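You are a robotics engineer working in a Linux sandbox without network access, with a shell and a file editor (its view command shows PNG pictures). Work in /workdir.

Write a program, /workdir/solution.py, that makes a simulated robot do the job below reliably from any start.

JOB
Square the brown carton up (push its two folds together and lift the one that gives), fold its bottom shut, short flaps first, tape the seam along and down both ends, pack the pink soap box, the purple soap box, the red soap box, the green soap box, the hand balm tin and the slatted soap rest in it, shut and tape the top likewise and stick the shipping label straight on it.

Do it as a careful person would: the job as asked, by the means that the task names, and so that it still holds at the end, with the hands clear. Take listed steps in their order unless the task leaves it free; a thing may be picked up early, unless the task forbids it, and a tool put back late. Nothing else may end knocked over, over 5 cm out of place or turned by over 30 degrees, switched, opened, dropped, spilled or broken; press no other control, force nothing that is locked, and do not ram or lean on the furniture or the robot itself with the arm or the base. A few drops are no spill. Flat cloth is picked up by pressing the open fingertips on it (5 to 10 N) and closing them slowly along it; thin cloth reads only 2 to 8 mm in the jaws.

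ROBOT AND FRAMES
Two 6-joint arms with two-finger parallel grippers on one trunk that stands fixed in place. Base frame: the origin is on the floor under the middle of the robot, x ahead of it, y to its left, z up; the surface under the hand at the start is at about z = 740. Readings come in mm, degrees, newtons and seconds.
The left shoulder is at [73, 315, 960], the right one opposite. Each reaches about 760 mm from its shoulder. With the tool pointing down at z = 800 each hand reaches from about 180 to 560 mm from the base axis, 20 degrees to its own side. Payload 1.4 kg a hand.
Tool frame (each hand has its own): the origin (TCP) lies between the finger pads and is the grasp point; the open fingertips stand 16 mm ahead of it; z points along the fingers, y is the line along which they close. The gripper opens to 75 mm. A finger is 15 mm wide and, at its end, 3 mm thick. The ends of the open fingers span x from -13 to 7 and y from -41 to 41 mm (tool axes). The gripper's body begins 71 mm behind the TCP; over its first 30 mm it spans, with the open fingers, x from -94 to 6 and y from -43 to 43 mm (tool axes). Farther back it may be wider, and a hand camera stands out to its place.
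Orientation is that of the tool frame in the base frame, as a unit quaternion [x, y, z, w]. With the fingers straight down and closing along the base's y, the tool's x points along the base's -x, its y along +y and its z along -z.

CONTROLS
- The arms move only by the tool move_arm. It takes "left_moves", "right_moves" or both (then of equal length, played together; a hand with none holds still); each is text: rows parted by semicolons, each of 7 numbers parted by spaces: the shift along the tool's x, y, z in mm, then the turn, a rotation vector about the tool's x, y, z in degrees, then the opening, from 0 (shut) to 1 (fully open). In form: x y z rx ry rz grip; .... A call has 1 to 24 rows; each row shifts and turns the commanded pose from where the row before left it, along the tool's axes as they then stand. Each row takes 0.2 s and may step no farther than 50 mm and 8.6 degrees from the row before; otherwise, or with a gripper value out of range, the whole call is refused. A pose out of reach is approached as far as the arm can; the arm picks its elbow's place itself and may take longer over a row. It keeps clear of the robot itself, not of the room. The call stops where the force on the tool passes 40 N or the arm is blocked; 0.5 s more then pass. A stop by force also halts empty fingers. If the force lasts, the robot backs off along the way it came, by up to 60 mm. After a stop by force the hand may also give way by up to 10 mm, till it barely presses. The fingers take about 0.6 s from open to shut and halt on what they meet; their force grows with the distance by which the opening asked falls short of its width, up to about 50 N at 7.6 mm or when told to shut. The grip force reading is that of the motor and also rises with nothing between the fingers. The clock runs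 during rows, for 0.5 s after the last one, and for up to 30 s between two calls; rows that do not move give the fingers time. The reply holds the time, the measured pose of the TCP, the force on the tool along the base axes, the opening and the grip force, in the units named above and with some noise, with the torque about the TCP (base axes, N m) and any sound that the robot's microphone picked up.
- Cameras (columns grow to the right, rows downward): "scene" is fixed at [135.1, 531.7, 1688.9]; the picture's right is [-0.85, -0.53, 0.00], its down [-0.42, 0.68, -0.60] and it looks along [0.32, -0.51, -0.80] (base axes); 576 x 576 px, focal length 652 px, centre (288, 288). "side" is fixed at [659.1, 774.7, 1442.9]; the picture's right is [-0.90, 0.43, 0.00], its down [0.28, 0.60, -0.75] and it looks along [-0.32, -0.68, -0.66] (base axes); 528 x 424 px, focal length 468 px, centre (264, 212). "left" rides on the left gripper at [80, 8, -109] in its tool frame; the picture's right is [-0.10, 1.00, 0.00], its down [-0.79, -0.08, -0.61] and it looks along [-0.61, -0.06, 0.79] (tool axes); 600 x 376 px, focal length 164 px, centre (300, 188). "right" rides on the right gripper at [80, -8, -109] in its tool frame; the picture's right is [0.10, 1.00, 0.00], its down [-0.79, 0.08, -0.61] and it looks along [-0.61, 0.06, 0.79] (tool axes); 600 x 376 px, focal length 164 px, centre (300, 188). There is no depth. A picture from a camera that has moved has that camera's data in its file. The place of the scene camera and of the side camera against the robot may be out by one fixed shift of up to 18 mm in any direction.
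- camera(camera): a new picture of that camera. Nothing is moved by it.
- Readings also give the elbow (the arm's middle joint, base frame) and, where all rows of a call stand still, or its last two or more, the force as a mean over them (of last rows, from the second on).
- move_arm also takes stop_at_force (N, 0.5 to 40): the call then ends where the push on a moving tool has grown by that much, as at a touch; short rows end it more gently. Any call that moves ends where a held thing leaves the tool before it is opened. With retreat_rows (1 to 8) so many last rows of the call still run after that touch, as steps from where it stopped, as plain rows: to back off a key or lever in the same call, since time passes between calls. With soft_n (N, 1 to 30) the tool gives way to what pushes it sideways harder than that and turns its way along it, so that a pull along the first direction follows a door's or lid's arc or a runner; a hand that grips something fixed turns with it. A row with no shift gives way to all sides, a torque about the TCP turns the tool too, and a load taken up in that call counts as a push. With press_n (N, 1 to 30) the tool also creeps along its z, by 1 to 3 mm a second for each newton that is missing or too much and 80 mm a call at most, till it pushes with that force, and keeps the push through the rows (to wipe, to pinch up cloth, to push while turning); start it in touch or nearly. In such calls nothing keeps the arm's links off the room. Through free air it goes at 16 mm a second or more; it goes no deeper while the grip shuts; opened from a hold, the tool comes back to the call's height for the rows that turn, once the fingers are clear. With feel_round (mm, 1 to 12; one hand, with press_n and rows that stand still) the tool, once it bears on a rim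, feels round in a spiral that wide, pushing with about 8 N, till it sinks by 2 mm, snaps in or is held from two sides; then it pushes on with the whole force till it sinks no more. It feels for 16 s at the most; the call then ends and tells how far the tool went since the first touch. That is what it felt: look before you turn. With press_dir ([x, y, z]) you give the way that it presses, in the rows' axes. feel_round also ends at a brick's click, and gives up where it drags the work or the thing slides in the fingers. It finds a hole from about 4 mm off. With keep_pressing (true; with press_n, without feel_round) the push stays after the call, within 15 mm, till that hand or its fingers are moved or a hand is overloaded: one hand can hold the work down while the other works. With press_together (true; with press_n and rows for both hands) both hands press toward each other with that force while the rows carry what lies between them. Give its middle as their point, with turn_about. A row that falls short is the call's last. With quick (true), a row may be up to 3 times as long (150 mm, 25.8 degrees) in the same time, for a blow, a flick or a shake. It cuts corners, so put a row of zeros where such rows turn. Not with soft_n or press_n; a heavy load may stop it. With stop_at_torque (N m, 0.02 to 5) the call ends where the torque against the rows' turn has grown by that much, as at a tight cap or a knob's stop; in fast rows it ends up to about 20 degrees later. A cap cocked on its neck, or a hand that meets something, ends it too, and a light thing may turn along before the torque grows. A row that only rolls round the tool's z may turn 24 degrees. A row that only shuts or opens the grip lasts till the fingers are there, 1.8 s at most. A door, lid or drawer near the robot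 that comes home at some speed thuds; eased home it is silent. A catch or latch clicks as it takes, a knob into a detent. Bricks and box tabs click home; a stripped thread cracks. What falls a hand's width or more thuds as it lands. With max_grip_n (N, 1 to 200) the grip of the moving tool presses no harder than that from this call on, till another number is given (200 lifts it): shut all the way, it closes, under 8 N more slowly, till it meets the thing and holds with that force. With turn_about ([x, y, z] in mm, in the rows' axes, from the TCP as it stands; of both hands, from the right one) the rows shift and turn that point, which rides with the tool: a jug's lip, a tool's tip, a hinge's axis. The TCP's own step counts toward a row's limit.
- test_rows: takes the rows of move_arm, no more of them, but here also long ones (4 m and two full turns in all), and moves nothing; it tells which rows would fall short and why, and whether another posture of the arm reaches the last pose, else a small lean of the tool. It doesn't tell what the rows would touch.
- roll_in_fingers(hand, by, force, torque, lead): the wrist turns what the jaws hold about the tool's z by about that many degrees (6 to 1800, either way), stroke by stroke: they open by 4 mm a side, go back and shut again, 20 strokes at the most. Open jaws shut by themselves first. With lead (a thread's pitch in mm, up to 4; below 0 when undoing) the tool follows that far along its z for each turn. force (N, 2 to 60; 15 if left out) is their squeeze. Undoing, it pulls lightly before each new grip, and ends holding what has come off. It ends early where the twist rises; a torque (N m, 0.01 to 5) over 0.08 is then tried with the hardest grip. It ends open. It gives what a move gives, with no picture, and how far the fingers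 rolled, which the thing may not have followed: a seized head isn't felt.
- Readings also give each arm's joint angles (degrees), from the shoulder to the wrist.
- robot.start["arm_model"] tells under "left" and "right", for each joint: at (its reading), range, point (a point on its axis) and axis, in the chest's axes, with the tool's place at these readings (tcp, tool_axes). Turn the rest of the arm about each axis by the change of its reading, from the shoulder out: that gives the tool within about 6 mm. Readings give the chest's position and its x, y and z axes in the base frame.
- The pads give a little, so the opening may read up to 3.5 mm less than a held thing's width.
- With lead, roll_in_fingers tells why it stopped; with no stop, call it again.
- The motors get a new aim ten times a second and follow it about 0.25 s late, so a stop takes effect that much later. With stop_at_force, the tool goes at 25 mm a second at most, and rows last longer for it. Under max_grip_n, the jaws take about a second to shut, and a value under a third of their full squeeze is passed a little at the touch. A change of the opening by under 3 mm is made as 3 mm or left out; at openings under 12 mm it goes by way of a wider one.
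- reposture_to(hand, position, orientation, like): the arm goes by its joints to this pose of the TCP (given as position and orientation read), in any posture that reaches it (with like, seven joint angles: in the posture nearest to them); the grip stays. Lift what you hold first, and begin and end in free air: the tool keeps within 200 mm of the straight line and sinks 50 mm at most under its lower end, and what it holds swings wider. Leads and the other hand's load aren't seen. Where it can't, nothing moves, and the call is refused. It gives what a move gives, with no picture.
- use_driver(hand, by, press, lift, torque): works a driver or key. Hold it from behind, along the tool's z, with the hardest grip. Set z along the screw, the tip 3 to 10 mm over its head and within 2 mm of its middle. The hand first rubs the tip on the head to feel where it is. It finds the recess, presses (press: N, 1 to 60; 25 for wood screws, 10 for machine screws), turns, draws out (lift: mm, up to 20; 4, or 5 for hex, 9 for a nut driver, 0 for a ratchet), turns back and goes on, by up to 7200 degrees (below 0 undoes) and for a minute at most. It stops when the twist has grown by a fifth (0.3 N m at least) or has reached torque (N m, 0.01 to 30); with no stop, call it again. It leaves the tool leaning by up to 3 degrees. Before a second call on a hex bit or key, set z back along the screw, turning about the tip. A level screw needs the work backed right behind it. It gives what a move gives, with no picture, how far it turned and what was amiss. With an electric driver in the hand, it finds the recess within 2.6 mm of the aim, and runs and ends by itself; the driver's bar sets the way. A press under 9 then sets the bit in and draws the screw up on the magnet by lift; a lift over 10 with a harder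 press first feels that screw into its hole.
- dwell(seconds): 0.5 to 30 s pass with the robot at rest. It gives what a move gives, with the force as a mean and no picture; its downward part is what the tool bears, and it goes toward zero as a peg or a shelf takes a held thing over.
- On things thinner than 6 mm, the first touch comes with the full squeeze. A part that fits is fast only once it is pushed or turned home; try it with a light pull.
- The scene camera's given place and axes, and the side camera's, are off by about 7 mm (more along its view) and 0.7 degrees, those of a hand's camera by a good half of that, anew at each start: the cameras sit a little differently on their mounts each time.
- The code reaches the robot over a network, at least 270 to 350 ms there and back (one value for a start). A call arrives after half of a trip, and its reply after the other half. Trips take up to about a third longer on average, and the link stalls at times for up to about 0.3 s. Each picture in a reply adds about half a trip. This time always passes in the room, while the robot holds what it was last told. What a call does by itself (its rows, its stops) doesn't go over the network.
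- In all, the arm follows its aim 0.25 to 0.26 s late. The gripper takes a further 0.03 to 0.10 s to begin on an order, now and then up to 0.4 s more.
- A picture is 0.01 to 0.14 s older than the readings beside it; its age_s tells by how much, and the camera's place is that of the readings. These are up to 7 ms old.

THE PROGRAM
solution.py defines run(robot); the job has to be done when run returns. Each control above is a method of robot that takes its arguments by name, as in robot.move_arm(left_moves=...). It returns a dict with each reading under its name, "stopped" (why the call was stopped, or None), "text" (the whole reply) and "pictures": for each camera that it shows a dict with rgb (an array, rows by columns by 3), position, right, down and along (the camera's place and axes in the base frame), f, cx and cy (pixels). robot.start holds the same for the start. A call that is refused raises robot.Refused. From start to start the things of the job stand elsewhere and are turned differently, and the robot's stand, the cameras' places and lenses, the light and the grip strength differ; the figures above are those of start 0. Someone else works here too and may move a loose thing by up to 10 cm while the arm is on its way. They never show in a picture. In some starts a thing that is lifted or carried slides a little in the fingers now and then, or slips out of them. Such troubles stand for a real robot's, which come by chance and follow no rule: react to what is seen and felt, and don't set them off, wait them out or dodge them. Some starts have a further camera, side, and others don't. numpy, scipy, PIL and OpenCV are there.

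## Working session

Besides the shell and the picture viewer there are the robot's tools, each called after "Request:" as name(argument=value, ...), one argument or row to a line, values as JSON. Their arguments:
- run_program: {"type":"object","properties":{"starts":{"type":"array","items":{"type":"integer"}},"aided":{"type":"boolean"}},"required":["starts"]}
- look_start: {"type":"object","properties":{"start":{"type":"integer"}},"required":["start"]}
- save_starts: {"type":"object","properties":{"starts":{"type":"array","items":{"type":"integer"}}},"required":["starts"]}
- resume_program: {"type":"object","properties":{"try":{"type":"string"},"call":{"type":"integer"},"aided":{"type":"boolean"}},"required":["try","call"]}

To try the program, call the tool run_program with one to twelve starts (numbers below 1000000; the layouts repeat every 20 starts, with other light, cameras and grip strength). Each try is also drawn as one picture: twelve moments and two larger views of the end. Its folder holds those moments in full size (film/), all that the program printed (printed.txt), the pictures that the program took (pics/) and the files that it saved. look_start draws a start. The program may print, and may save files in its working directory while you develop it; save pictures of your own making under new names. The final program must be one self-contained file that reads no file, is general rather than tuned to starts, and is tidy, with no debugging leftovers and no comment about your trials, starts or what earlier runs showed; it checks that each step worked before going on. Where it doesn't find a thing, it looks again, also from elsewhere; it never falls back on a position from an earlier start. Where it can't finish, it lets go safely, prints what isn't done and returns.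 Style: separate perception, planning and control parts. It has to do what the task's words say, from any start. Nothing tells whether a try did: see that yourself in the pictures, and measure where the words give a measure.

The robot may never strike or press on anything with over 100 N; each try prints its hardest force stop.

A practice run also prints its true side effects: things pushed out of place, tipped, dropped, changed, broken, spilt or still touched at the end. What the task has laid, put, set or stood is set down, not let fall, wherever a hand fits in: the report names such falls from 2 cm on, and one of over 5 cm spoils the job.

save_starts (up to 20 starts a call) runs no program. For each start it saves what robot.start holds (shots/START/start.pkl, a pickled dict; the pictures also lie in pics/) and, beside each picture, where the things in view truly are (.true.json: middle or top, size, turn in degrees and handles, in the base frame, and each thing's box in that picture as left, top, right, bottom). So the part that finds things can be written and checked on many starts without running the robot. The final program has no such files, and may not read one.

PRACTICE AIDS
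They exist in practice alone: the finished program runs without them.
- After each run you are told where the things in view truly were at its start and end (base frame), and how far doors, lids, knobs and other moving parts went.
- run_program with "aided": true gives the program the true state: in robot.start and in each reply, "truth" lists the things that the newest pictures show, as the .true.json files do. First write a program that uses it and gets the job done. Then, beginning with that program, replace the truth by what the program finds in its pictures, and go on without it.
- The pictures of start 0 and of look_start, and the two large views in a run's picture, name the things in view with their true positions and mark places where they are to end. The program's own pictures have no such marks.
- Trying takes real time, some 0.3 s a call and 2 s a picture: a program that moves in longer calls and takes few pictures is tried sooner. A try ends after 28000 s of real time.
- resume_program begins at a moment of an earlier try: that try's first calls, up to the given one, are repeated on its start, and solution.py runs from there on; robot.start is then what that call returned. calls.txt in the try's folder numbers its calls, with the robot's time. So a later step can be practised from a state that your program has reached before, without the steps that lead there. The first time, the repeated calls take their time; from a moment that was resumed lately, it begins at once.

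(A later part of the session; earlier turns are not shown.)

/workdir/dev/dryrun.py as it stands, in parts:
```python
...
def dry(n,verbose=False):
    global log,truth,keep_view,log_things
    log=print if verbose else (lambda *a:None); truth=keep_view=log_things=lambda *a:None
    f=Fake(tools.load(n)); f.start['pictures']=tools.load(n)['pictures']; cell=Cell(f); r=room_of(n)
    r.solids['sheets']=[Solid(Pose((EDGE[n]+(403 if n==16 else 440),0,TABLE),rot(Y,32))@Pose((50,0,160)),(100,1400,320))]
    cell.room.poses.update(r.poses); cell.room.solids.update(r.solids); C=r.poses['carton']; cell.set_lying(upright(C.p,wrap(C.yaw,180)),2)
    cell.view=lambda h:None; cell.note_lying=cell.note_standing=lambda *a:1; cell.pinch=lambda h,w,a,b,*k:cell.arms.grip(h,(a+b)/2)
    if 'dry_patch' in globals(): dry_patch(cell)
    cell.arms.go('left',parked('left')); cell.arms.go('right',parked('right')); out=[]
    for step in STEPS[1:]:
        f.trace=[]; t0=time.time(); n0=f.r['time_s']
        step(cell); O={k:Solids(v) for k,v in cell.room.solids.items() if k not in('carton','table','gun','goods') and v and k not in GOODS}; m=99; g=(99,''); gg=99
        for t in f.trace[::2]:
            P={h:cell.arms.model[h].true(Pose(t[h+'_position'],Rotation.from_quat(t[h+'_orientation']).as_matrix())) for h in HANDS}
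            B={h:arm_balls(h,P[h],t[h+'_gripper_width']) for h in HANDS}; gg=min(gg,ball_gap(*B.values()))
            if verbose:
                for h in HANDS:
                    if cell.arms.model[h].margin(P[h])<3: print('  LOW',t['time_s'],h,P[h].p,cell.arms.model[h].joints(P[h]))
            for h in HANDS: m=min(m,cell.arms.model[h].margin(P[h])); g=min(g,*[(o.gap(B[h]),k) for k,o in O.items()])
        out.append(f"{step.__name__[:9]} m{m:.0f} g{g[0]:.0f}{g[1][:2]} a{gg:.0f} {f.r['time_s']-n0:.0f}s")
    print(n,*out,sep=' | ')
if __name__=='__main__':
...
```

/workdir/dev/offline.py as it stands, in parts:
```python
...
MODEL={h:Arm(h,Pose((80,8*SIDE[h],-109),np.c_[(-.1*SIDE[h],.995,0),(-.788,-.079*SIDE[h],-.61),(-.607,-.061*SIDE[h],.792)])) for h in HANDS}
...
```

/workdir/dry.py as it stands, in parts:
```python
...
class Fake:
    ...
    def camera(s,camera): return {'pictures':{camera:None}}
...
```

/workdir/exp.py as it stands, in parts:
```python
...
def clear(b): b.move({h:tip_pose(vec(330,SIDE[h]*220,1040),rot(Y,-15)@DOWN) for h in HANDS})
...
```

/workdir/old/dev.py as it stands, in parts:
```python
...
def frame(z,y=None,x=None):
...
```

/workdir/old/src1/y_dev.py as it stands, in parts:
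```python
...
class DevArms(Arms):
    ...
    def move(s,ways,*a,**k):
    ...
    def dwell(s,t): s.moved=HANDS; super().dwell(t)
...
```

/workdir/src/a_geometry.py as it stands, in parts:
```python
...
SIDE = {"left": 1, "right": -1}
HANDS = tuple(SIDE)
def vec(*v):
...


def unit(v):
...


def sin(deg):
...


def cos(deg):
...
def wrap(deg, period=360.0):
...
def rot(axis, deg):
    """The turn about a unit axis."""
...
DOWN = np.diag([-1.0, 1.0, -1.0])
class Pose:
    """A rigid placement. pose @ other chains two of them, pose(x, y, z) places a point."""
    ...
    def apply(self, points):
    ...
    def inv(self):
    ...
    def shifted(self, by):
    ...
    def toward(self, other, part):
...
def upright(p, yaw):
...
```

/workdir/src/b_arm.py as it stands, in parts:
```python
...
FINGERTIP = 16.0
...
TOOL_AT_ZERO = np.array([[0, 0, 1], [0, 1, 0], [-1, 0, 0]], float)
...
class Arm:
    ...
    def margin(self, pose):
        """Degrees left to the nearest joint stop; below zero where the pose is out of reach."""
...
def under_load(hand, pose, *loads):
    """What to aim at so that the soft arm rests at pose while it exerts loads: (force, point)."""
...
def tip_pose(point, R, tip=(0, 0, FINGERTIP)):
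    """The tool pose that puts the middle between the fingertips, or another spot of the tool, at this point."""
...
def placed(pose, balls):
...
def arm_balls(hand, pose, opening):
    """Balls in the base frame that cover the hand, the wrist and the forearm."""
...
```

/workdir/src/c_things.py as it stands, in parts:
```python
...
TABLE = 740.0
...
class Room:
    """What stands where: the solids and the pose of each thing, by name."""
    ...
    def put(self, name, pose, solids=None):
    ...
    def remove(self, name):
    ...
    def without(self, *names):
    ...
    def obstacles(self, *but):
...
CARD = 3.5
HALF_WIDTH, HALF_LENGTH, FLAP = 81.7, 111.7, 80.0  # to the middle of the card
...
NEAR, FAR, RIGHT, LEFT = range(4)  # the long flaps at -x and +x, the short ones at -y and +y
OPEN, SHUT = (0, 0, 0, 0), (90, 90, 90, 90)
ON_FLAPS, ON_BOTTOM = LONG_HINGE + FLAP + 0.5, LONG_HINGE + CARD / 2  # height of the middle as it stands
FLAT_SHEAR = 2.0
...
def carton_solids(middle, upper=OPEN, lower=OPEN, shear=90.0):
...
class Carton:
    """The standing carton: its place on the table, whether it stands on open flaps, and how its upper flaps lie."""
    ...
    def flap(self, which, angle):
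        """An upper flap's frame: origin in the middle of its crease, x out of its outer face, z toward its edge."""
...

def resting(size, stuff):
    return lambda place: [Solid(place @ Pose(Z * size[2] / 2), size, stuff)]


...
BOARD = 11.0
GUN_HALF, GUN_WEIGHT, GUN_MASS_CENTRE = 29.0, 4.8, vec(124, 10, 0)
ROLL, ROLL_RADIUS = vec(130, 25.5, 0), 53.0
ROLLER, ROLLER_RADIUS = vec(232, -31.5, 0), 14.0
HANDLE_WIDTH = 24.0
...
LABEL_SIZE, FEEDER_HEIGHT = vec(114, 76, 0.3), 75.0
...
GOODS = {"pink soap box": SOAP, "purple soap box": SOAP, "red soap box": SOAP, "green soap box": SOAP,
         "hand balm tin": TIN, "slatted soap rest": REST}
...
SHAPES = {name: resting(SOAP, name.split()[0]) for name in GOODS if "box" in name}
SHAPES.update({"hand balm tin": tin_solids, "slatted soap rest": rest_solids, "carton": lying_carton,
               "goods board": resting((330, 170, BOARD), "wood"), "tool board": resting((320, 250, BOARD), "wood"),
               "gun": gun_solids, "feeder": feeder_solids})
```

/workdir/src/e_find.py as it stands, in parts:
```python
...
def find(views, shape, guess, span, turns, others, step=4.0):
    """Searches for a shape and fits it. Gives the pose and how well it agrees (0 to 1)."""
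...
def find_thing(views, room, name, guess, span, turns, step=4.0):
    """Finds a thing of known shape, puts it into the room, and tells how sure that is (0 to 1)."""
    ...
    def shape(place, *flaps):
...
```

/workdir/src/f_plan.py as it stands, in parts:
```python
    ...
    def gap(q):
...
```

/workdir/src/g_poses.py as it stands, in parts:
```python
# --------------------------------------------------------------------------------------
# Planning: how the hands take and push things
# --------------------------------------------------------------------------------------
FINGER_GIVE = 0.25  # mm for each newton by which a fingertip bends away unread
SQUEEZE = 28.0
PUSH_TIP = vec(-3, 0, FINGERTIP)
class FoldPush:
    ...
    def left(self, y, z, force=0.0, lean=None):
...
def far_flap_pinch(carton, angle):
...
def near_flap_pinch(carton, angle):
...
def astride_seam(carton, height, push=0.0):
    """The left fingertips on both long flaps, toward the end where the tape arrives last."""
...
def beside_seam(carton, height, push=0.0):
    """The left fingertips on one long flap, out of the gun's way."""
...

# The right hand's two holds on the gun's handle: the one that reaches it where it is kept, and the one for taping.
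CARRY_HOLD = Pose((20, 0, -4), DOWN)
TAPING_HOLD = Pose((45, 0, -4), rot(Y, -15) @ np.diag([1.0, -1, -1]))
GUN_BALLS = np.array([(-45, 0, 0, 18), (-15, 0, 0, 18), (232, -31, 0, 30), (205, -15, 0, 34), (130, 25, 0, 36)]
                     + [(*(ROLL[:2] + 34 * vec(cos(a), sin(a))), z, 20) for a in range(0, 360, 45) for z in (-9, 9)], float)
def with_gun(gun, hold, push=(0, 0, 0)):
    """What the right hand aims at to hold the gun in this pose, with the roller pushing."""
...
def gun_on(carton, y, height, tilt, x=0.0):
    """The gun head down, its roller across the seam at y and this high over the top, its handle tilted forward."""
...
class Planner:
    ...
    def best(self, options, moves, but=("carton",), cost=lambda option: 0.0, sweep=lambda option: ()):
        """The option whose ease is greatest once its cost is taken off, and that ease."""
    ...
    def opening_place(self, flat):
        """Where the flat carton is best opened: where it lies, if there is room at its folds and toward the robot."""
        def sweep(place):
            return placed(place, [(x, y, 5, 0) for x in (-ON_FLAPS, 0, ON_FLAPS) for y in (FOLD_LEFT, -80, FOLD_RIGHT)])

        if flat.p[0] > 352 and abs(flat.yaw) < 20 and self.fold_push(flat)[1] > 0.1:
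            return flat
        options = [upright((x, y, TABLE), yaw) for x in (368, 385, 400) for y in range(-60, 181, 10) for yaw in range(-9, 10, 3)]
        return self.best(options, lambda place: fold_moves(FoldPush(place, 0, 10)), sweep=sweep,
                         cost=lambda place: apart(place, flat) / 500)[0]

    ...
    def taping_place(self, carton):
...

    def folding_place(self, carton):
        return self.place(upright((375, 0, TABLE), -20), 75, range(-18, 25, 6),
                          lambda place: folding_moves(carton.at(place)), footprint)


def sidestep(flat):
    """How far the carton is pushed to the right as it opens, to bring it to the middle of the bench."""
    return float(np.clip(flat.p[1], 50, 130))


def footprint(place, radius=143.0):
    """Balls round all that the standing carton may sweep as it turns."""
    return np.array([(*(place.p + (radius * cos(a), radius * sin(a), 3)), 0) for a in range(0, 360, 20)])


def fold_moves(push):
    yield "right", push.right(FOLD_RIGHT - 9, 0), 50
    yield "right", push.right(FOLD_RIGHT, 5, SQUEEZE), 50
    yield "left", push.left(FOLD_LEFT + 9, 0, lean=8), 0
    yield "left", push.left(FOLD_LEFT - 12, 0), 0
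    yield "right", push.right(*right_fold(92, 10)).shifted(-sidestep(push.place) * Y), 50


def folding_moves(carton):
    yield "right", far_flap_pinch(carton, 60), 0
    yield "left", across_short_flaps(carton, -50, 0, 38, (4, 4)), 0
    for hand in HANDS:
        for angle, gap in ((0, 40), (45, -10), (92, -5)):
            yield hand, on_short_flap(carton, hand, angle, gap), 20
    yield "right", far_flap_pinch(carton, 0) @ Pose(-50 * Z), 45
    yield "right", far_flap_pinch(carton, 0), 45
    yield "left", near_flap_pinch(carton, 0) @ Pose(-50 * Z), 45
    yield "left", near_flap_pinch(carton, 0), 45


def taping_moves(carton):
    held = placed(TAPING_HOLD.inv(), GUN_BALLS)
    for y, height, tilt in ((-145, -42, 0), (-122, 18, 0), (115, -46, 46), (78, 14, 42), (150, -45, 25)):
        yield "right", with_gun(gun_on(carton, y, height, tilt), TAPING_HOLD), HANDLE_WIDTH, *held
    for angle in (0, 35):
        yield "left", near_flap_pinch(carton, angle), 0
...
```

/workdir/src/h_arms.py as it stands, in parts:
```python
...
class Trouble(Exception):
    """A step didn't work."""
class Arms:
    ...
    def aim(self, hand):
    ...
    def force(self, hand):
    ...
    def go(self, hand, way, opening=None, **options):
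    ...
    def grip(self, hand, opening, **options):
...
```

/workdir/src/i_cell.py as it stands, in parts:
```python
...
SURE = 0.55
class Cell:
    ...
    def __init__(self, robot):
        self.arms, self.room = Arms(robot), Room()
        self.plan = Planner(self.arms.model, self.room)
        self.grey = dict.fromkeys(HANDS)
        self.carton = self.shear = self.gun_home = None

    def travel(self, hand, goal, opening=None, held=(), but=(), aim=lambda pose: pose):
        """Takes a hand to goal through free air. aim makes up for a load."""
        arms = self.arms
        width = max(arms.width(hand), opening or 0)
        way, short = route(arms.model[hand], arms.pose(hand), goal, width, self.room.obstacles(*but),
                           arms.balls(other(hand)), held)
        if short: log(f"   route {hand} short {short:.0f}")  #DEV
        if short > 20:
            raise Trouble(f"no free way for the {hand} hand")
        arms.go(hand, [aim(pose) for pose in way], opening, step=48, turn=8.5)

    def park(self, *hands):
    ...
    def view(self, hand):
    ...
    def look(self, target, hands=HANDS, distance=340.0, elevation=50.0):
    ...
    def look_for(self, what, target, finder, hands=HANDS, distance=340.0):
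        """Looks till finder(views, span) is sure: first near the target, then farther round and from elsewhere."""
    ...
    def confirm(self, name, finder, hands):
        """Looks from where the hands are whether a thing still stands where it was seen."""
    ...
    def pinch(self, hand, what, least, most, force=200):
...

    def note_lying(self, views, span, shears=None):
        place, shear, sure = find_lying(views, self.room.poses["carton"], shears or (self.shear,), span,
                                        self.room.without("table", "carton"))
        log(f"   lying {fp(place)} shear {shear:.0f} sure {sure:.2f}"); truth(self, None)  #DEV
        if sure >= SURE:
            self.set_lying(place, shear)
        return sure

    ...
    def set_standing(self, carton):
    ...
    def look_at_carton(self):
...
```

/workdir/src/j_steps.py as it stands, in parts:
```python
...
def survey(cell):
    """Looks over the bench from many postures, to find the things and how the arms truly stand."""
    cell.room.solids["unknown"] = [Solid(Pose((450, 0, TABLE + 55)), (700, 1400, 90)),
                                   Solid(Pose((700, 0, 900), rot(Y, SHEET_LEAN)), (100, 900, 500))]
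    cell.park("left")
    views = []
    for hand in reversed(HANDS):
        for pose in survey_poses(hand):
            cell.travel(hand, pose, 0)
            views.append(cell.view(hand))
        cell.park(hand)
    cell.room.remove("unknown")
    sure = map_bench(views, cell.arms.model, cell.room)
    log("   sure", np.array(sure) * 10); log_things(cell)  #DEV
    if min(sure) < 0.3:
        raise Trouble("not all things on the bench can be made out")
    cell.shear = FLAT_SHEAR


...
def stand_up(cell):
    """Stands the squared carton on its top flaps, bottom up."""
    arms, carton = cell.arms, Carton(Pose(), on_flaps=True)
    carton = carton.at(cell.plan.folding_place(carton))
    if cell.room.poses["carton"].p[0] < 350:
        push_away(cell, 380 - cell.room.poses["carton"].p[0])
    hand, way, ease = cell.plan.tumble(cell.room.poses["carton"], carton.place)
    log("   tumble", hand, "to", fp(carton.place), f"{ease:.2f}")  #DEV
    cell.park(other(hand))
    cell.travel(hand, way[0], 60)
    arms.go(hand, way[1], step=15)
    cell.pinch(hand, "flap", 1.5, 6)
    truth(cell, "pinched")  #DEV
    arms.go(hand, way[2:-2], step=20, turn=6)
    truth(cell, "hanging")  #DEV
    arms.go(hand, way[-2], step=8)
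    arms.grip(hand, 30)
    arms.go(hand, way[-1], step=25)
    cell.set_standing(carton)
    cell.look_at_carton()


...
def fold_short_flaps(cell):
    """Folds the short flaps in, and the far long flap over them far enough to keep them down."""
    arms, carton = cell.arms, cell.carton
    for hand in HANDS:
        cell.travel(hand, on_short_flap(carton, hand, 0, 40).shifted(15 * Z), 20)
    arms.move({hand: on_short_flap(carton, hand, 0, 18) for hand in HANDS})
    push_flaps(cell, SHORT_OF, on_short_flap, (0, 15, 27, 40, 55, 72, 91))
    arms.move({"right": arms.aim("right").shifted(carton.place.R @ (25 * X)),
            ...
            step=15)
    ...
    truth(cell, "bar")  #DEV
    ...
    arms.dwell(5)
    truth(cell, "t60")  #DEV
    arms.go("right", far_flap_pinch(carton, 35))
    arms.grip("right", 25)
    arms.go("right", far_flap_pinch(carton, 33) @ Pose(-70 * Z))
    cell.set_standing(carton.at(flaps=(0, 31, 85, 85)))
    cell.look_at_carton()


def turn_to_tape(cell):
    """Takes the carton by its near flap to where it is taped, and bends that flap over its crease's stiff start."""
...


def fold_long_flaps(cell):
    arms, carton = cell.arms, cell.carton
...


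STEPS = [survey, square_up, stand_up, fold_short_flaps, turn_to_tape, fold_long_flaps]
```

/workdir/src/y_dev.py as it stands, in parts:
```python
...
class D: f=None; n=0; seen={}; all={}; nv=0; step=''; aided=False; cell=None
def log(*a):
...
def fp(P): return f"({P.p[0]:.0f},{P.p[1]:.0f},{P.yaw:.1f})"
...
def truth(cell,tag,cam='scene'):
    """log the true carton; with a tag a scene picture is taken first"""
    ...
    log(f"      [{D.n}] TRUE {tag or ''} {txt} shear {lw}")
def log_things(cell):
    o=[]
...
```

```bash
cd /workdir; python3 - <<'EOF'
p='src/g_poses.py'; s=open(p).read()
s=s.replace("for yaw in range(-9, 10, 3)]","for yaw in range(-9, 7, 3)]")
s=s.replace('''

# --------------------------------------------------------------------------------------
# Planning: where on the bench to do each step''','''

def clamping(hand, place, height, turn, gap=0.0, force=0.0):
    """A hand on its long wall of the carton, this high over place. The open right fingers turn the carton
    by turn about the shut left ones."""
    if hand == "right":
        R, tip = rot(X, turn - 50) @ rot(Y, 38) @ TOOL_AT_ZERO, (7, 0, FINGERTIP)
    else:
        R, tip = rot(Z, 180) @ rot(X, 35) @ rot(Y, 45) @ TOOL_AT_ZERO @ rot(Z, -70), (7, 3, FINGERTIP)
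    point = place(SIDE[hand] * (HALF_WIDTH + CARD / 2 + gap), 0, height)
    return under_load(hand, tip_pose(point, place.R @ R, tip), (-SIDE[hand] * force * place.R[:, 0], point))


def quarter_turn(hand, start, goal, heights, force):
    """A hand's poses as the clamped carton is lifted, rolled a quarter turn and set down at goal."""
    poses = [clamping(hand, start, heights[0] + lift, 0, force=force) for lift in (0, 25)]
    for part in np.linspace(0, 1, 9)[1:]:
        height = heights[0] * cos(90 * part) + heights[1] * sin(90 * part) + np.interp(part, (0, 0.2, 0.8, 1), (25, 38, 38, 22))
        poses.append(clamping(hand, start.toward(goal, part), height, 90 * part, force=force))
    return poses + [clamping(hand, goal, heights[1] + 1, 90, force=force)]


def beside_wall(carton, hand, gap, height):
    """The shut fingers near an end of this hand's long wall, where a push turns the carton to the left."""
    point = carton.place(SIDE[hand] * (HALF_WIDTH + 8 + gap), 75 * SIDE[hand], height)
    return tip_pose(point, carton.place.R @ rot(Y, 22 * SIDE[hand]) @ rot(Z, -90) @ DOWN, PUSH_TIP)


PACKING_LEAN, STACK_AT, STACK_GRIP = 29.0, 47.0, 8.0


def holding(name, turn):
    """The left hand's hold on one of the goods, in that thing's frame."""
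    tips = vec(STACK_GRIP * ("tin" not in name), 0, 3.5 + GOODS[name][2] / 5)
    return upright((0, 0, 0), turn) @ tip_pose(tips, rot(Y, -PACKING_LEAN) @ DOWN)


def in_carton(carton, name, end, floor, above=0.0):
    """The left hand bringing a thing down onto the stack at this end, leaning away from the robot as it rises."""
    hold = upright((-3, end * (STACK_AT + STACK_GRIP * ("tin" in name)), floor + above), 90 * end) @ holding(name, 0)
    lean = np.interp(floor + above, (0, 40, 70, 195), (7, 3, 3, 20))
    return carton.place @ hold.turned(rot(Y, -lean), hold(0, 0, FINGERTIP))


def goods_balls(name):
    length, width, height = GOODS[name]
    return np.array([(x * (length - height) / 2, y * (width - height) / 2, height / 2, 0.6 * height)
                     for x in (-1, 0, 1) for y in (-1, 1)])


def label_pinch(label, tilt, skew, depth=11.0):
    """The right fingers over and under the label's free end."""
    R = rot(Y, tilt) @ rot(Z, skew) @ rot(X, 90) @ TOOL_AT_ZERO
    return label @ tip_pose(vec(depth - LABEL_SIZE[0] / 2, 0, 0), R, PUSH_TIP)


def label_spot(carton, side):
    """The label's place on top of the carton: along the seam, its free end toward the right hand."""
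    return carton.place @ upright((30 * side, 0, carton.top), -90)


def on_label(spot, x, y, height, push=0.0):
    point = spot(x, y, height)
    R = rot(Z, -60) @ rot(Y, -25) @ DOWN
    return under_load("left", tip_pose(point, R, (7, 0, FINGERTIP)), (-push * Z, point))


# --------------------------------------------------------------------------------------
# Planning: where on the bench to do each step''')
s=s.replace('''    def folding_place(self, carton):
        return self.place(upright((375, 0, TABLE), -20), 75, range(-18, 25, 6),
                          lambda place: folding_moves(carton.at(place)), footprint)
''','''    def folding_place(self, carton):
        def moves(place):
            yield from folding_moves(carton.at(place))
            for end, floor, above in itertools.product((1, -1), () if carton.on_flaps else (7,), (0, 70, 205)):
                yield "left", in_carton(carton.at(place), "pink soap box", end, floor, above), 66

        return self.place(upright((375, 0, TABLE), -24), 75, range(-18, 25, 6), moves, footprint)

    def regrasp_place(self):
        """Where on its board the gun can be laid for the hand to change its hold, out of the carton's way."""
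        board = self.room.poses["tool board"]
        options = [upright(board(x, y, BOARD + GUN_HALF), yaw) @ Pose(-ROLL)
                   for x in range(-120, 121, 15) for y in range(-84, 85, 14) for yaw in range(-125, -54, 10)]

        def moves(gun):
            return (("right", (gun @ hold).shifted(up * Z), 65) for up in (0, 110) for hold in (TAPING_HOLD, CARRY_HOLD))

        return self.best(options, moves, but=("gun", "tool board"), sweep=lambda gun: placed(gun, GUN_BALLS),
                         cost=lambda gun: max(0, gun(-57, 0, 0)[1] + 260) / 200 + abs(gun.yaw + 90) / 200)

    def turning_place(self, start, heights):
        """Where the clamped carton is set down after a quarter turn."""
        def moves(place):
            for turn, height in ((0, heights[0]), (45, 200), (90, heights[1])):
                for hand in HANDS:
                    yield hand, clamping(hand, place, height, turn), 65 * (hand == "right")
                    yield hand, clamping(hand, place, height + 60, turn, 50), 65 * (hand == "right")

        return self.place(upright((400, 0, TABLE), 75), 75, range(-15, 16, 5), moves, footprint)

    def pick(self, name):
        """The left hand's hold on one of the goods where it lies."""
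        place = self.room.poses[name]
        turns = range(0, 360, 15) if "tin" in name else (0, 180)
        return self.best([holding(name, turn) for turn in turns],
                         lambda hold: (("left", (place @ hold).shifted(up * Z), 72) for up in (0, 60)),
                         but=(name, "goods board"), cost=lambda hold: abs(wrap((place @ hold).yaw - 170)) / 1000)

    def labelling(self, carton):
        """How the carton is to be turned, on which side of the seam the label goes, and the pinch's tilt and skew."""
        def moves(option):
            yaw, side, tilt, skew = option
            turned = carton.at(upright(carton.place.p, yaw))
            spot = label_spot(turned, side)
            for label, depth in ((self.room.poses["feeder"], 11), (self.room.poses["feeder"], -25), (spot, 11),
                                 (spot.shifted(50 * Z), -70)):
                yield "right", label_pinch(label, tilt, skew, depth), 20
            yield "left", on_label(spot, 35, 0, 0), 0
            for hand in HANDS:
                yield hand, beside_wall(turned, hand, 10, turned.top - 25), 0

        options = itertools.product(range(95, 151, 5), (-1, 1), (25, 30, 35), (0, 8, 16))
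        return self.best(options, moves, but=("carton", "feeder"),
                         cost=lambda o: abs(o[0] - carton.place.yaw) / 300 + (o[2] - 25) / 100 + o[3] / 100)
''')
open(p,'w').write(s)

p='src/c_things.py'; s=open(p).read()
s=s.replace('''def resting(size, stuff):''','''class CartonOnEnd(Carton):
    """The carton halfway turned over: on an end wall, its open flaps pointing along y."""

    def __init__(self, place, flaps=OPEN):
        super().__init__(place, False, flaps)
        self.middle = HALF_LENGTH + CARD / 2

    def at(self, place=None, flaps=None):
        return CartonOnEnd(place or self.place, self.flaps if flaps is None else flaps)

    def solids(self):
        return carton_solids(self.place @ Pose(Z * self.middle, rot(X, -90)), self.flaps, SHUT)


def resting(size, stuff):''')
open(p,'w').write(s)

p='src/i_cell.py'; s=open(p).read()
s=s.replace("self.carton = self.shear = self.gun_home = None","self.carton = self.shear = self.gun_home = self.gun_hold = None\n        self.stacks = {-1: 7.5, 1: 7.5}")
s=s.replace('''    def travel(self, hand, goal, opening=None, held=(), but=(), aim=lambda pose: pose):''','''    def travel(self, hand, goal, opening=None, held=(), but=(), aim=lambda pose: pose):''')
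s=s.replace('''        arms.go(hand, [aim(pose) for pose in way], opening, step=48, turn=8.5)''','''        pace = {"step": 32, "turn": 6.5} if len(held) else {"step": 48, "turn": 8.5}
        arms.go(hand, [aim(pose) for pose in way], opening, **pace)''')
s=s.replace('''    def note_lying(self''','''    def finder(self, name, turns=None):
        """The finder for a thing of fixed shape."""
        def note(views, span):
            pose, sure = find(views, SHAPES[name], self.room.poses[name], span, turns or range(-span // 3, span // 3 + 1, 5),
                              self.room.without("table", name))
            log(f"   {name} {fp(pose)} sure {sure:.2f}", true_error(name, pose))  #DEV
            if sure >= SURE:
                self.room.put(name, pose)
            return sure

        return note

    def note_lying(self''')
open(p,'w').write(s)

p='src/j_steps.py'; s=open(p).read()
a=s.index('def turn_to_tape'); b=s.index('def fold_long_flaps')
s=s[:a]+'''def carry(cell, goal):
    """Takes the standing carton by its near flap to goal, and keeps hold of the flap."""
    arms, carton = cell.arms, cell.carton
    hold = near_flap_pinch(carton, carton.flaps[NEAR])
    cell.park("right")
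    cell.travel("left", hold @ Pose(-60 * Z), 45)
    arms.go("left", hold, step=25)
    cell.pinch("left", "flap", 1.5, 6)
    arms.go("left", [near_flap_pinch(carton.at(carton.place.toward(goal, part).shifted(2 * Z)), 0)
                     for part in np.linspace(0, 1.03, 9)[1:]], step=20, turn=5)
    cell.set_standing(carton.at(goal))
    arms.go("left", near_flap_pinch(cell.carton, 0))
    truth(cell, "carried")  #DEV


def let_go_of_flap(cell, hand, pinch):
    cell.arms.go(hand, pinch)
    cell.arms.grip(hand, 24)
    cell.arms.go(hand, pinch @ Pose(-70 * Z))


def turn_to_tape(cell):
    """Takes the carton to where it is taped, and bends its near flap over the crease's stiff start."""
    goal = cell.plan.taping_place(cell.carton)
    log("   taping place", fp(goal))  #DEV
    carry(cell, goal)
    cell.arms.go("left", [near_flap_pinch(cell.carton, angle) for angle in (12, 24, 35)], turn=5)
    cell.arms.dwell(3)
    truth(cell, "t35")  #DEV
    let_go_of_flap(cell, "left", near_flap_pinch(cell.carton, 20))
    cell.set_standing(cell.carton.at(flaps=(18, 26, 84, 84)))
    cell.look_at_carton()


'''+s[b:]
s=s.replace('''    arms.go("right", far_flap_pinch(carton, 35))
    arms.grip("right", 25)
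    arms.go("right", far_flap_pinch(carton, 33) @ Pose(-70 * Z))
''','''    let_go_of_flap(cell, "right", far_flap_pinch(carton, 34))
''')
s=s[:s.index('STEPS = [')].rstrip()+'\n\n\n'
s=s.replace('''    cell.shear = FLAT_SHEAR
''','''    cell.shear, cell.gun_home = FLAT_SHEAR, cell.room.poses["gun"]
''')
open(p,'w').write(s)

p='src/y_dev.py'; s=open(p).read()
s=s.replace("def log_things(cell):","""def true_pose(n,T=None):
    T=T or D.seen; t=T.get({'gun':'red tape gun','feeder':'shipping label'}.get(n,n))
    if not t: return None
    if n=='gun': return upright(t['handles'][0],t['yaw'])
    return upright(t['centre'],t['yaw']+(0 if 'rest' in n else 90))
def true_error(n,P):
    T=true_pose(n)
    return '' if T is None else f"err {np.r_[P.p[:2]-T.p[:2],wrap(P.yaw-T.yaw,180)]} z{T.p[2]-TABLE:.0f}"
def log_gun(cell,tag,pic=''):
    a=cell.arms; G=a.pose('right')@cell.gun_hold.inv(); W=cell.carton.place.shifted(Z*cell.carton.top).inv(); txt=''
    if D.aided:
        r=a.robot.camera(camera='scene'); t=D.seen.get('red tape gun')
        if pic: cv2.imwrite(f's{D.n:04d}_{pic}.jpg',r['pictures']['scene']['rgb'][...,::-1])
        if t:
            h=vec(*t['handles'][0]); R=Rotation.align_vectors([unit(t['centre']-h),G.R[:,2]],[unit(vec(94.3,17.2,0)),Z],weights=[100,1])[0].as_matrix()
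            txt=f"true {W.apply(Pose(h,R).apply(ROLLER))} handle in hand {G.inv().apply(h)}"
    log(f"   [{D.n}] {tag} roller {W.apply(G.apply(ROLLER))} {txt} F {W.R@a.force('right')} w{a.width('right')}")
def log_things(cell):""")
open(p,'w').write(s)
EOF
cat > src/k_steps.py <<'EOF'
def take_gun(cell, hold):
    arms, finder = cell.arms, cell.finder("gun")
    cell.travel("right", (cell.room.poses["gun"] @ hold).shifted(110 * Z), 65)
    cell.confirm("gun", finder, ["right"])
    gun = cell.room.poses["gun"]
    arms.go("right", [(gun @ hold).shifted(50 * Z), gun @ hold], step=20)
    cell.pinch("right", "gun's handle", HANDLE_WIDTH - 4.5, HANDLE_WIDTH + 2)
    cell.gun_hold = hold
    cell.room.remove("gun")
    arms.go("right", [with_gun(gun.shifted(up * Z), hold) for up in (0, 30, 110)], step=22)


def bring_gun(cell, gun):
    hold = cell.gun_hold
    cell.travel("right", gun @ hold, held=placed(hold.inv(), GUN_BALLS), aim=lambda pose: with_gun(pose @ hold.inv(), hold))


def lay_gun(cell, gun):
    arms, hold = cell.arms, cell.gun_hold
    bring_gun(cell, gun.shifted(110 * Z))
    arms.go("right", with_gun(gun.shifted(15 * Z), hold), step=25)
    arms.go("right", [with_gun(gun, hold), gun @ hold], step=7)
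    arms.grip("right", 65)
    cell.gun_hold = None
    cell.room.put("gun", gun)
    arms.go("right", (gun @ hold).shifted(110 * Z))
    cell.finder("gun")([cell.view("right")], 45)


def fetch_gun(cell):
    """Lays the gun crosswise on its board, where the hand can take it head down."""
    place, ease = cell.plan.regrasp_place()
    log("   regrasp at", fp(place), f"{ease:.2f}")  #DEV
    take_gun(cell, CARRY_HOLD)
    lay_gun(cell, place)


def return_gun(cell):
    take_gun(cell, CARRY_HOLD)
    lay_gun(cell, cell.gun_home)


def roll(cell, *way, step=8.0):
    """Leads the roller through (y, height over the top, tilt, push along the seam, push upward)."""
    carton = cell.carton
    cell.arms.go("right", [with_gun(gun_on(carton, y, height, tilt), cell.gun_hold, carton.place.R @ (0, ahead, up))
                           for y, height, tilt, ahead, up in way], step=step, turn=4)
    log_gun(cell, way[-1])  #DEV


def hold_flaps_shut(cell):
    carton = cell.carton
    cell.travel("left", astride_seam(carton, 90), 72)
    cell.arms.go("left", [astride_seam(carton, *press) for press in ((50, 0), (25, 10), (0, 18))], step=10)
    cell.arms.go("left", astride_seam(carton, 0, 24), 35)
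    log("   holds at", carton.place.inv().apply(cell.arms.pose("left")(7, 0, FINGERTIP)) - carton.top * Z); truth(cell, "shut")  #DEV


def start_tape(cell):
    """Presses the tape's end on the wall and rolls upward, till the tape is heard coming off the roll."""
    for push in (6.5, 8.5, 10.5):
        cell.arms.heard.clear()
        roll(cell, (-150, -43, 0, 0, 0), (-129, -43, 0, 0, 0), (-129, -43, 0, push, 0))
        roll(cell, (-129, -23, 0, push - 0.5, 2), (-129, -15, 0, 5, 2), step=6)
        if "rip" in cell.arms.heard:
            return
        roll(cell, (-150, -15, 0, 0, 0))
    raise Trouble("the tape doesn't stick")


def cut_tape(cell):
    """Tips the gun back till its blade meets the wall."""
    cell.arms.heard.clear()
    for tilt, push in ((34, 4), (28, 5), (22, 6)):
        roll(cell, (115, -46, tilt, -push, 0))
        if "snap" in cell.arms.heard:
            return
    log("   no snap")  #DEV


def tape_seam(cell):
    """Runs the tape up one end, along the seam and down the other end, while the left hand holds the flaps."""
    arms, carton = cell.arms, cell.carton
    take_gun(cell, TAPING_HOLD)
    bring_gun(cell, gun_on(carton, -150, -20, 8, x=-190))
    hold_flaps_shut(cell)
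    arms.go("right", [with_gun(gun_on(carton, -158, -45, 5, x), TAPING_HOLD) for x in (-130, 0)], step=25)
    start_tape(cell)
    roll(cell, (-129, -3, 0, 2.5, 2), (-128, 8, 0, 1.2, 2), (-122, 18, 0, 1, 2), (-114, 16, 0, 1, 0), (-107, 14, 0, 1.5, -5))
    roll(cell, (-34, 14, 3, 1.5, -8), step=10)
    arms.go("left", [astride_seam(carton, 0), astride_seam(carton, 30)], step=15)
    arms.go("left", beside_seam(carton, 30), 0)
    arms.go("left", [beside_seam(carton, 0), beside_seam(carton, 0, 22)], step=10)
    truth(cell, "beside")  #DEV
    roll(cell, (78, 14, 42, 1.5, -8), step=12)
    roll(cell, (102, 14, 42, 1.5, -5), (116, 10, 42, 1, -3), (119, -10, 44, 0, -2), (115, -20, 45, -4, -2))
    roll(cell, (115, -46, 46, -5, -2), step=7)
    cut_tape(cell)
    arms.go("right", [with_gun(gun_on(carton, *pose), TAPING_HOLD) for pose in ((150, -45, 25), (145, 10, 10, -190))], step=25)
    arms.go("left", [beside_seam(carton, 0), beside_seam(carton, 70)], step=25)
    cell.set_standing(carton.at(flaps=SHUT))
    cell.park("left")
    lay_gun(cell, cell.room.poses["gun"])
    if min(cell.look_at_carton().flaps[:2]) < 82:
        raise Trouble("the tape doesn't hold the flaps")


def roll_over(cell, offset, heights, becomes):
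    """Clamps the carton between the hands, this far along from its middle, and rolls it a quarter turn."""
    arms, start = cell.arms, cell.carton.place @ Pose(offset[0] * Y)
    goal = cell.plan.turning_place(start, heights)
    log("   turning place", fp(goal))  #DEV
    for hand in HANDS:
        cell.travel(hand, clamping(hand, start, heights[0] + 60, 0, 50), 65 * (hand == "right"))
    arms.move({hand: clamping(hand, start, heights[0], 0, 22) for hand in HANDS})
    arms.move({hand: [clamping(hand, start, heights[0], 0, force=force) for force in (0, 9)] for hand in HANDS}, step=10)
    span = [start.inv().apply(arms.tip(hand)) for hand in HANDS]
    log("   clamped", *span); truth(cell, "clamped")  #DEV
    ways = {hand: quarter_turn(hand, start, goal, heights, 9) for hand in HANDS}
    arms.move({hand: way[:2] for hand, way in ways.items()}, step=7)
    arms.move({hand: way[2:-1] for hand, way in ways.items()}, step=18, turn=7)
    log("   turned", *[goal.inv().apply(arms.tip(hand)) for hand in HANDS]); truth(cell, "turned")  #DEV
    arms.move({hand: way[-1] for hand, way in ways.items()}, step=7)
    arms.move({hand: [clamping(hand, goal, heights[1], 90, gap) for gap in (3, 25)] for hand in HANDS}, step=10)
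    arms.move({hand: clamping(hand, goal, heights[1] + 60, 90, 50) for hand in HANDS})
    cell.set_standing(becomes(goal @ Pose(-offset[1] * Y)))
    cell.look_at_carton()


def turn_on_end(cell):
    roll_over(cell, (0, 8), (ON_FLAPS - 8, HALF_LENGTH + CARD / 2), CartonOnEnd)


def turn_top_up(cell):
    roll_over(cell, (16, 0), (HALF_LENGTH + CARD / 2, ON_BOTTOM + 16), lambda place: Carton(place, on_flaps=False))


def move_to_fold(cell):
    goal = cell.plan.folding_place(cell.carton)
    log("   folding place", fp(goal))  #DEV
    carry(cell, goal)
    let_go_of_flap(cell, "left", near_flap_pinch(cell.carton, 0))
    cell.look_at_carton()


def find_goods(cell):
    board = cell.room.poses["goods board"]
    cell.park("right")
    views = [cell.look(board(x, 0, BOARD), ["left"], 250, 75)[0] for x in (-70, 70)]
    cell.room.remove("goods")
    for name in GOODS:
        sure = find_thing(views, cell.room, name, board.shifted(BOARD * Z), 160, range(-15, 16, 5))
        log(f"   {name} {fp(cell.room.poses[name])} sure {sure:.2f}", true_error(name, cell.room.poses[name]))  #DEV


def pack(cell, name):
    """Sets one of the goods on the lower of the two stacks in the carton."""
    arms, carton, (_, width, height) = cell.arms, cell.carton, GOODS[name]
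    end = min(cell.stacks, key=cell.stacks.get)
    floor, finder = cell.stacks[end], cell.finder(name)
    hold, ease = cell.plan.pick(name)
    log("   pick", name, f"{ease:.2f}")  #DEV
    cell.travel("left", (cell.room.poses[name] @ hold).shifted(70 * Z), 72)
    cell.confirm(name, finder, ["left"])
    grasp = cell.room.poses[name] @ hold
    arms.go("left", [grasp.shifted(35 * Z), grasp], step=20)
    cell.pinch("left", name, width - 5, width + 4, force=10)
    cell.room.remove(name)
    arms.go("left", grasp.shifted(60 * Z), step=20)
    way = [in_carton(carton, name, end, floor, above) for above in (*np.linspace(212 - floor, 12, 6), 1)]
    cell.travel("left", way[0], held=placed(hold.inv(), goods_balls(name)))
    arms.go("left", way[1:-1], step=25)
    arms.go("left", way[-1], step=6)
    log("   down", arms.force("left"), arms.width("left"), arms.aim("left").p - arms.pose("left").p)  #DEV
    arms.grip("left", width + 12)
    cell.stacks[end] += height
    cell.room.put(name, way[-1] @ holding(name, 0).inv())
    cell.room.put(name, upright((*cell.room.poses[name].p[:2], TABLE + floor), cell.room.poses[name].yaw))
    arms.go("left", way[-2::-1], step=30)
    finder([cell.view("left")], 30)


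def packing(name):
    def step(cell):
        pack(cell, name)

    step.__name__ = "pack " + name
    return step


def turn_to_label(cell):
    """Pushes the shut carton round, till the right hand can bring the label in along its seam."""
    arms, carton = cell.arms, cell.carton
    (yaw, *_), ease = cell.plan.labelling(carton)
    log("   label plan", yaw, _, f"{ease:.2f}")  #DEV
    for hand in HANDS:
        cell.travel(hand, beside_wall(carton, hand, 14, carton.top + 30), 0)
    arms.move({hand: beside_wall(carton, hand, 14, carton.top - 25) for hand in HANDS}, step=20)
    turned = [carton.at(upright(carton.place.p, part)) for part in np.linspace(carton.place.yaw, yaw, 7)]
    arms.move({hand: [beside_wall(each, hand, -4, carton.top - 25) for each in turned] for hand in HANDS}, step=12)
    arms.move({hand: [beside_wall(turned[-1], hand, 14, carton.top + up) for up in (-25, 40)] for hand in HANDS}, step=20)
    cell.set_standing(turned[-1])
    cell.look_at_carton()


def stick_label(cell):
    arms, carton = cell.arms, cell.carton
    (_, side, tilt, skew), _ = cell.plan.labelling(carton)
    spot = label_spot(carton, side)
    cell.park("left")
    cell.look_for("label", cell.room.poses["feeder"].p, cell.finder("feeder"), ["right"], 230)
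    label = cell.room.poses["feeder"]
    cell.travel("right", label_pinch(label, tilt, skew, -25), 30)
    arms.go("right", label_pinch(label, tilt, skew), step=10)
    cell.pinch("right", "label", -1, 2.5)
    log_label(cell, "pinched", label)  #DEV
    arms.go("right", [label_pinch(label.shifted(up * Z), tilt, skew, depth) for up, depth in ((10, 3), (30, -27))], step=7)
    arms.go("right", label_pinch(label.shifted(90 * Z), tilt, skew, -47), step=20)
    log_label(cell, "peeled", label)  #DEV
    cell.travel("right", label_pinch(spot.shifted(80 * Z), tilt, skew), held=[(0, 0, 40, 40), (0, 0, 80, 40)])
    log_label(cell, "over", spot)  #DEV
    arms.go("right", [label_pinch(spot.shifted(up * Z), tilt, skew) for up in (40, 7)], step=10)
    log_label(cell, "down", spot)  #DEV
    cell.travel("left", on_label(spot, 35, 0, 50), 0)
    arms.go("left", [on_label(spot, 35, 0, 0), on_label(spot, 35, 0, 0, 8)], step=10)
    arms.grip("right", 14)
    holding_pose = arms.aim("right")
    arms.go("right", [holding_pose.shifted(spot.R @ away) for away in ((-15, 0, 3), (-40, 0, 10))], step=6)
    arms.go("right", holding_pose.shifted(spot.R @ (-90, 0, 50)), step=20)
    log_label(cell, "free", spot)  #DEV
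    arms.go("left", [on_label(spot, 35, 0, 0), on_label(spot, 35, 0, 20)], step=15)
    for x in (0, -40):
        arms.go("left", [on_label(spot, x, 0, *press) for press in ((20, 0), (0, 0), (0, 8), (0, 0), (20, 0))], step=15)
    arms.go("left", on_label(spot, -40, 0, 70))
    log_label(cell, "end", spot)  #DEV
    cell.park(*HANDS)


SHUTTING = [fold_short_flaps, turn_to_tape, fold_long_flaps]
STEPS = [survey, square_up, stand_up, *SHUTTING, fetch_gun, tape_seam, turn_on_end, turn_top_up, move_to_fold,
         find_goods, *map(packing, GOODS), *SHUTTING, tape_seam, return_gun, turn_to_label, stick_label]
EOF
python3 - <<'EOF'
p='/workdir/src/y_dev.py'; s=open(p).read()
s=s.replace("def log_things(cell):","""def log_label(cell,tag,L):
    a=cell.arms; txt=''
    if D.aided:
        cell.view('right'); r=a.robot.camera(camera='scene'); t=D.all.get('shipping label'); cv2.imwrite(f's{D.n:04d}_{tag}.jpg',r['pictures']['scene']['rgb'][...,::-1])
        if t: txt=f"label {L.inv().apply(t['centre'])} yaw {wrap(t['yaw']+90-L.yaw,180):.1f} tilt {t['tilt']} z {t['foot_top_z']}"
    log(f"   [{D.n}] {tag} tip {L.inv().apply(a.tip('right'))} w{a.width('right')} {txt}")
def log_things(cell):""")
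open(p,'w').write(s)
p='/workdir/dev/dryrun.py'; s=open(p).read()
s=s.replace("truth=keep_view=log_things=lambda *a:None","truth=keep_view=log_things=log_gun=log_label=true_error=lambda *a:None").replace("global log,truth,keep_view,log_things","global log,truth,keep_view,log_things,log_gun,log_label,true_error,find_thing")
s=s.replace("cell.pinch=lambda h,w,a,b,*k:","cell.finder=lambda *a:(lambda *a:1); find_thing=lambda *a:1; cell.gun_home=r.poses['gun']; cell.pinch=lambda h,w,a,b,**k:")
s=s.replace('''        out.append(f"{step.__name__[:9]} m{m:.0f} g{g[0]:.0f}{g[1][:2]} a{gg:.0f} {f.r['time_s']-n0:.0f}s")
    print(n,*out,sep=' | ')''','''        if verbose or m<4 or g[0]<8 or gg<8: out.append(f"{step.__name__[:11]} m{m:.0f} g{g[0]:.0f}{g[1][:2]} a{gg:.0f}")
    print(n,*out,f"{f.r['time_s']:.0f}s",sep=' | ')''').replace("        step(cell);","        log('==',step.__name__); step(cell);")
open(p,'w').write(s)
EOF
./mk; time python3 dev/dryrun.py 3 -v | grep -vE "^   (flaps|push |raise|level)" | cut -c1-1200 | tail -90
```

```text
== square_up
   slide to (388,60,2.0)
== stand_up
   tumble right to (375,0,-18.0) 1.00
   route right short 2
== fold_short_flaps
== turn_to_tape
   taping place (415,-25,65.0)
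== fold_long_flaps
== fetch_gun
   regrasp at (351,-340,-95.0) 1.00
== tape_seam
   holds at [ 11.   95.1 -27.9]
   no snap
== turn_on_end
   turning place (400,0,75.0)
   clamped [ 59.5   7.1 139. ] [-58.3  13.1 145.2]
   turned [ 61.9   6.5 151.5] [-66.3  -7.2 149.4]
== turn_top_up
   turning place (400,0,80.0)
   clamped [ 62.1   6.5 129.5] [-58.8  12.3 134.8]
   turned [ 62.8   5.5 106.9] [-64.8  -7.5 104.9]
== move_to_fold
   folding place (375,15,-30.0)
== find_goods
   pink soap box (342,325,11.0) sure 1.00 None
   purple soap box (355,236,9.0) sure 1.00 None
   red soap box (454,340,7.0) sure 1.00 None
   green soap box (467,251,5.0) sure 1.00 None
   hand balm tin (553,356,8.0) sure 1.00 None
   slatted soap rest (581,267,8.0) sure 1.00 None
== pack pink soap box
   pick pink soap box 0.73
   down [-0.8 -0.3 -0.5] 53.4975 [-0. -0.  0.]
== pack purple soap box
   pick purple soap box 1.00
   down [-0.8 -0.3 -0.5] 53.4975 [-0. -0.  0.]
== pack red soap box
   pick red soap box 0.72
   down [-0.8 -0.3 -0.5] 53.4975 [-0. -0.  0.]
== pack green soap box
   pick green soap box 1.00
   down [-0.8 -0.3 -0.5] 53.4975 [-0. -0.  0.]
== pack hand balm tin
   pick hand balm tin 1.00
   down [-0.8 -0.3 -0.5] 48.502500000000005 [-0. -0.  0.]
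== pack slatted soap rest
   pick slatted soap rest 1.00
   down [-0.8 -0.3 -0.5] 51.5025 [-0. -0.  0.]
== fold_short_flaps
== turn_to_tape
   taping place (415,5,65.0)
== fold_long_flaps
== tape_seam
   holds at [ 10.8  99.4 -25.6]
   no snap
== return_gun
== turn_to_label
   label plan 100 [-1, 25, 8] -0.04
  LOW 479.6 right [505.6 -90.4 852.1] None
  LOW 480.0 right [505.2 -90.5 883.6] None
  LOW 480.4 right [505.  -90.5 899.3] None
  LOW 480.8 right [505.  -90.5 899.3] None
  LOW 481.2 right [505.  -90.5 899.3] None
  LOW 481.6 right [505.  -90.5 899.3] None
  LOW 482.0 right [505.  -90.5 899.3] None
== stick_label
  LOW 511.0 right [271.6 -50.  908.3] [ 62.9 -12.2 168.6 -34.  -39.  116.4]
  LOW 511.4 right [271.6 -50.  908.3] [ 62.9 -12.2 168.6 -34.  -39.  116.4]
  LOW 511.8 right [271.6 -50.  908.3] [ 62.9 -12.2 168.6 -34.  -39.  116.4]
  LOW 512.2 right [271.6 -50.  908.3] [ 62.9 -12.2 168.6 -34.  -39.  116.4]
  LOW 512.6 right [271.6 -50.  908.3] [ 62.9 -12.2 168.6 -34.  -39.  116.4]
  LOW 513.0 right [271.6 -50.  908.3] [ 62.9 -12.2 168.6 -34.  -39.  116.4]
  LOW 513.4 right [271.6 -50.  908.3] [ 62.9 -12.2 168.6 -34.  -39.  116.4]
  LOW 513.8 right [271.6 -50.  908.3] [ 62.9 -12.2 168.6 -34.  -39.  116.4]
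  LOW 514.2 right [271.6 -50.  908.3] [ 62.9 -12.2 168.6 -34.  -39.  116.4]
  LOW 514.6 right [271.6 -50.  908.3] [ 62.9 -12.2 168.6 -34.  -39.  116.4]
  LOW 515.0 right [271.6 -50.  908.3] [ 62.9 -12.2 168.6 -34.  -39.  116.4]
  LOW 515.4 right [271.6 -50.  908.3] [ 62.9 -12.2 168.6 -34.  -39.  116.4]
  LOW 515.8 right [271.6 -50.  908.3] [ 62.9 -12.2 168.6 -34.  -39.  116.4]
  LOW 516.2 right [271.6 -50.  908.3] [ 62.9 -12.2 168.6 -34.  -39.  116.4]
  LOW 516.6 right [271.6 -50.  908.3] [ 62.9 -12.2 168.6 -34.  -39.  116.4]
  LOW 517.0 right [271.6 -50.  908.3] [ 62.9 -12.2 168.6 -34.  -39.  116.4]
  LOW 517.4 right [271.6 -50.  908.3] [ 62.9 -12.2 168.6 -34.  -39.  116.4]
  LOW 517.8 right [271.6 -50.  908.3] [ 62.9 -12.2 168.6 -34.  -39.  116.4]
  LOW 518.2 right [271.6 -50.  908.3] [ 62.9 -12.2 168.6 -34.  -39.  116.4]
  LOW 518.6 right [271.6 -50.  908.3] [ 62.9 -12.2 168.6 -34.  -39.  116.4]
3 | square_up m10 g9go a46 | stand_up m10 g20ro a38 | fold_short_ m8 g99 a-2 | turn_to_tap m6 g99 a67 | fold_long_f m11 g99 a17 | fetch_gun m13 g9to a77 | tape_seam m6 g8to a31 | turn_on_end m8 g37ro a59 | turn_top_up m8 g36ro a58 | move_to_fol m10 g92ro a58 | find_goods m10 g99 a67 | pack pink s m10 g8go a99 | pack purple m10 g8go a99 | pack red so m10 g8go a99 | pack green  m10 g8go a99 | pack hand b m10 g7go a99 | pack slatte m10 g6go a99 | fold_short_ m10 g89ro a-2 | turn_to_tap m10 g99 a58 | fold_long_f m20 g99 a18 | tape_seam m10 g8to a30 | return_gun m22 g9to a53 | turn_to_lab m-99 g82fe a58 | stick_label m2 g-3fe a48 | 523s
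real	0m10.823s
user	0m10.946s
sys	0m0.059s
```

```bash
cd /workdir; cat > tmp/l2.py <<'EOF'
exec(open('/workdir/dev/offline.py').read())
room=Room(); O=room.obstacles('table')
c=Carton(Pose(),False,SHUT)
for tilt,skew in ((25,0),(30,10),(30,20)):
  print('tilt',tilt,'skew',skew,' columns yaw 95..155')
  for x in (385,415,445):
    row=[]
    for y in (-100,-25,40):
        r=[]
        for yaw in range(95,156,15):
            best=-99
            for side in (-1,1):
                spot=label_spot(c.at(upright((x,y,TABLE),yaw)),side); Q=[label_pinch(spot,tilt,skew),label_pinch(spot.shifted(50*Z),tilt,skew,-70),label_pinch(spot.shifted(80*Z),tilt,skew)]
                best=max(best,min(min(MODEL['right'].margin(p),O.gap(arm_balls('right',p,14))*.6) for p in Q))
            r.append('%3d'%best)
        row.append(f'({x},{y}) '+' '.join(r))
    print('  ',' | '.join(row))
EOF
python3 tmp/l2.py
```

```text
tilt 25 skew 0  columns yaw 95..155
   (385,-100) -13  -6  -2  17  23 | (385,-25) -25   0  -4   9  29 | (385,40) -31   3   6  10  27
   (415,-100)  -2  -5   2  22  24 | (415,-25) -13   5   1  15  29 | (415,40) -20   8   9  16  34
   (445,-100)   0  -2   7  28  24 | (445,-25)  -4   9   7  22  30 | (445,40) -12  12  13  23  37
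tilt 30 skew 10  columns yaw 95..155
   (385,-100)  -4  -4   9  28  27 | (385,-25) -10   3   4  21  30 | (385,40) -16   7   8  20  33
   (415,-100)  -1  -1  14  29  27 | (415,-25)  -2   6   9  28  30 | (415,40)  -9  10  13  26  34
   (445,-100)   3   3  19  29  27 | (445,-25)   2  10  16  34  30 | (445,40)  -4  14  18  33  36
tilt 30 skew 20  columns yaw 95..155
   (385,-100)  -3  -1  18  26  25 | (385,-25)   0   0   9  28  25 | (385,40)  -5   7  10  27  29
   (415,-100)  -1   2  23  26  25 | (415,-25)   1   4  16  29  25 | (415,40)   0  10  16  35  29
   (445,-100)   2   8  29  26  25 | (445,-25)   5   9  22  31  25 | (445,40)   3  14  23  35  28
```

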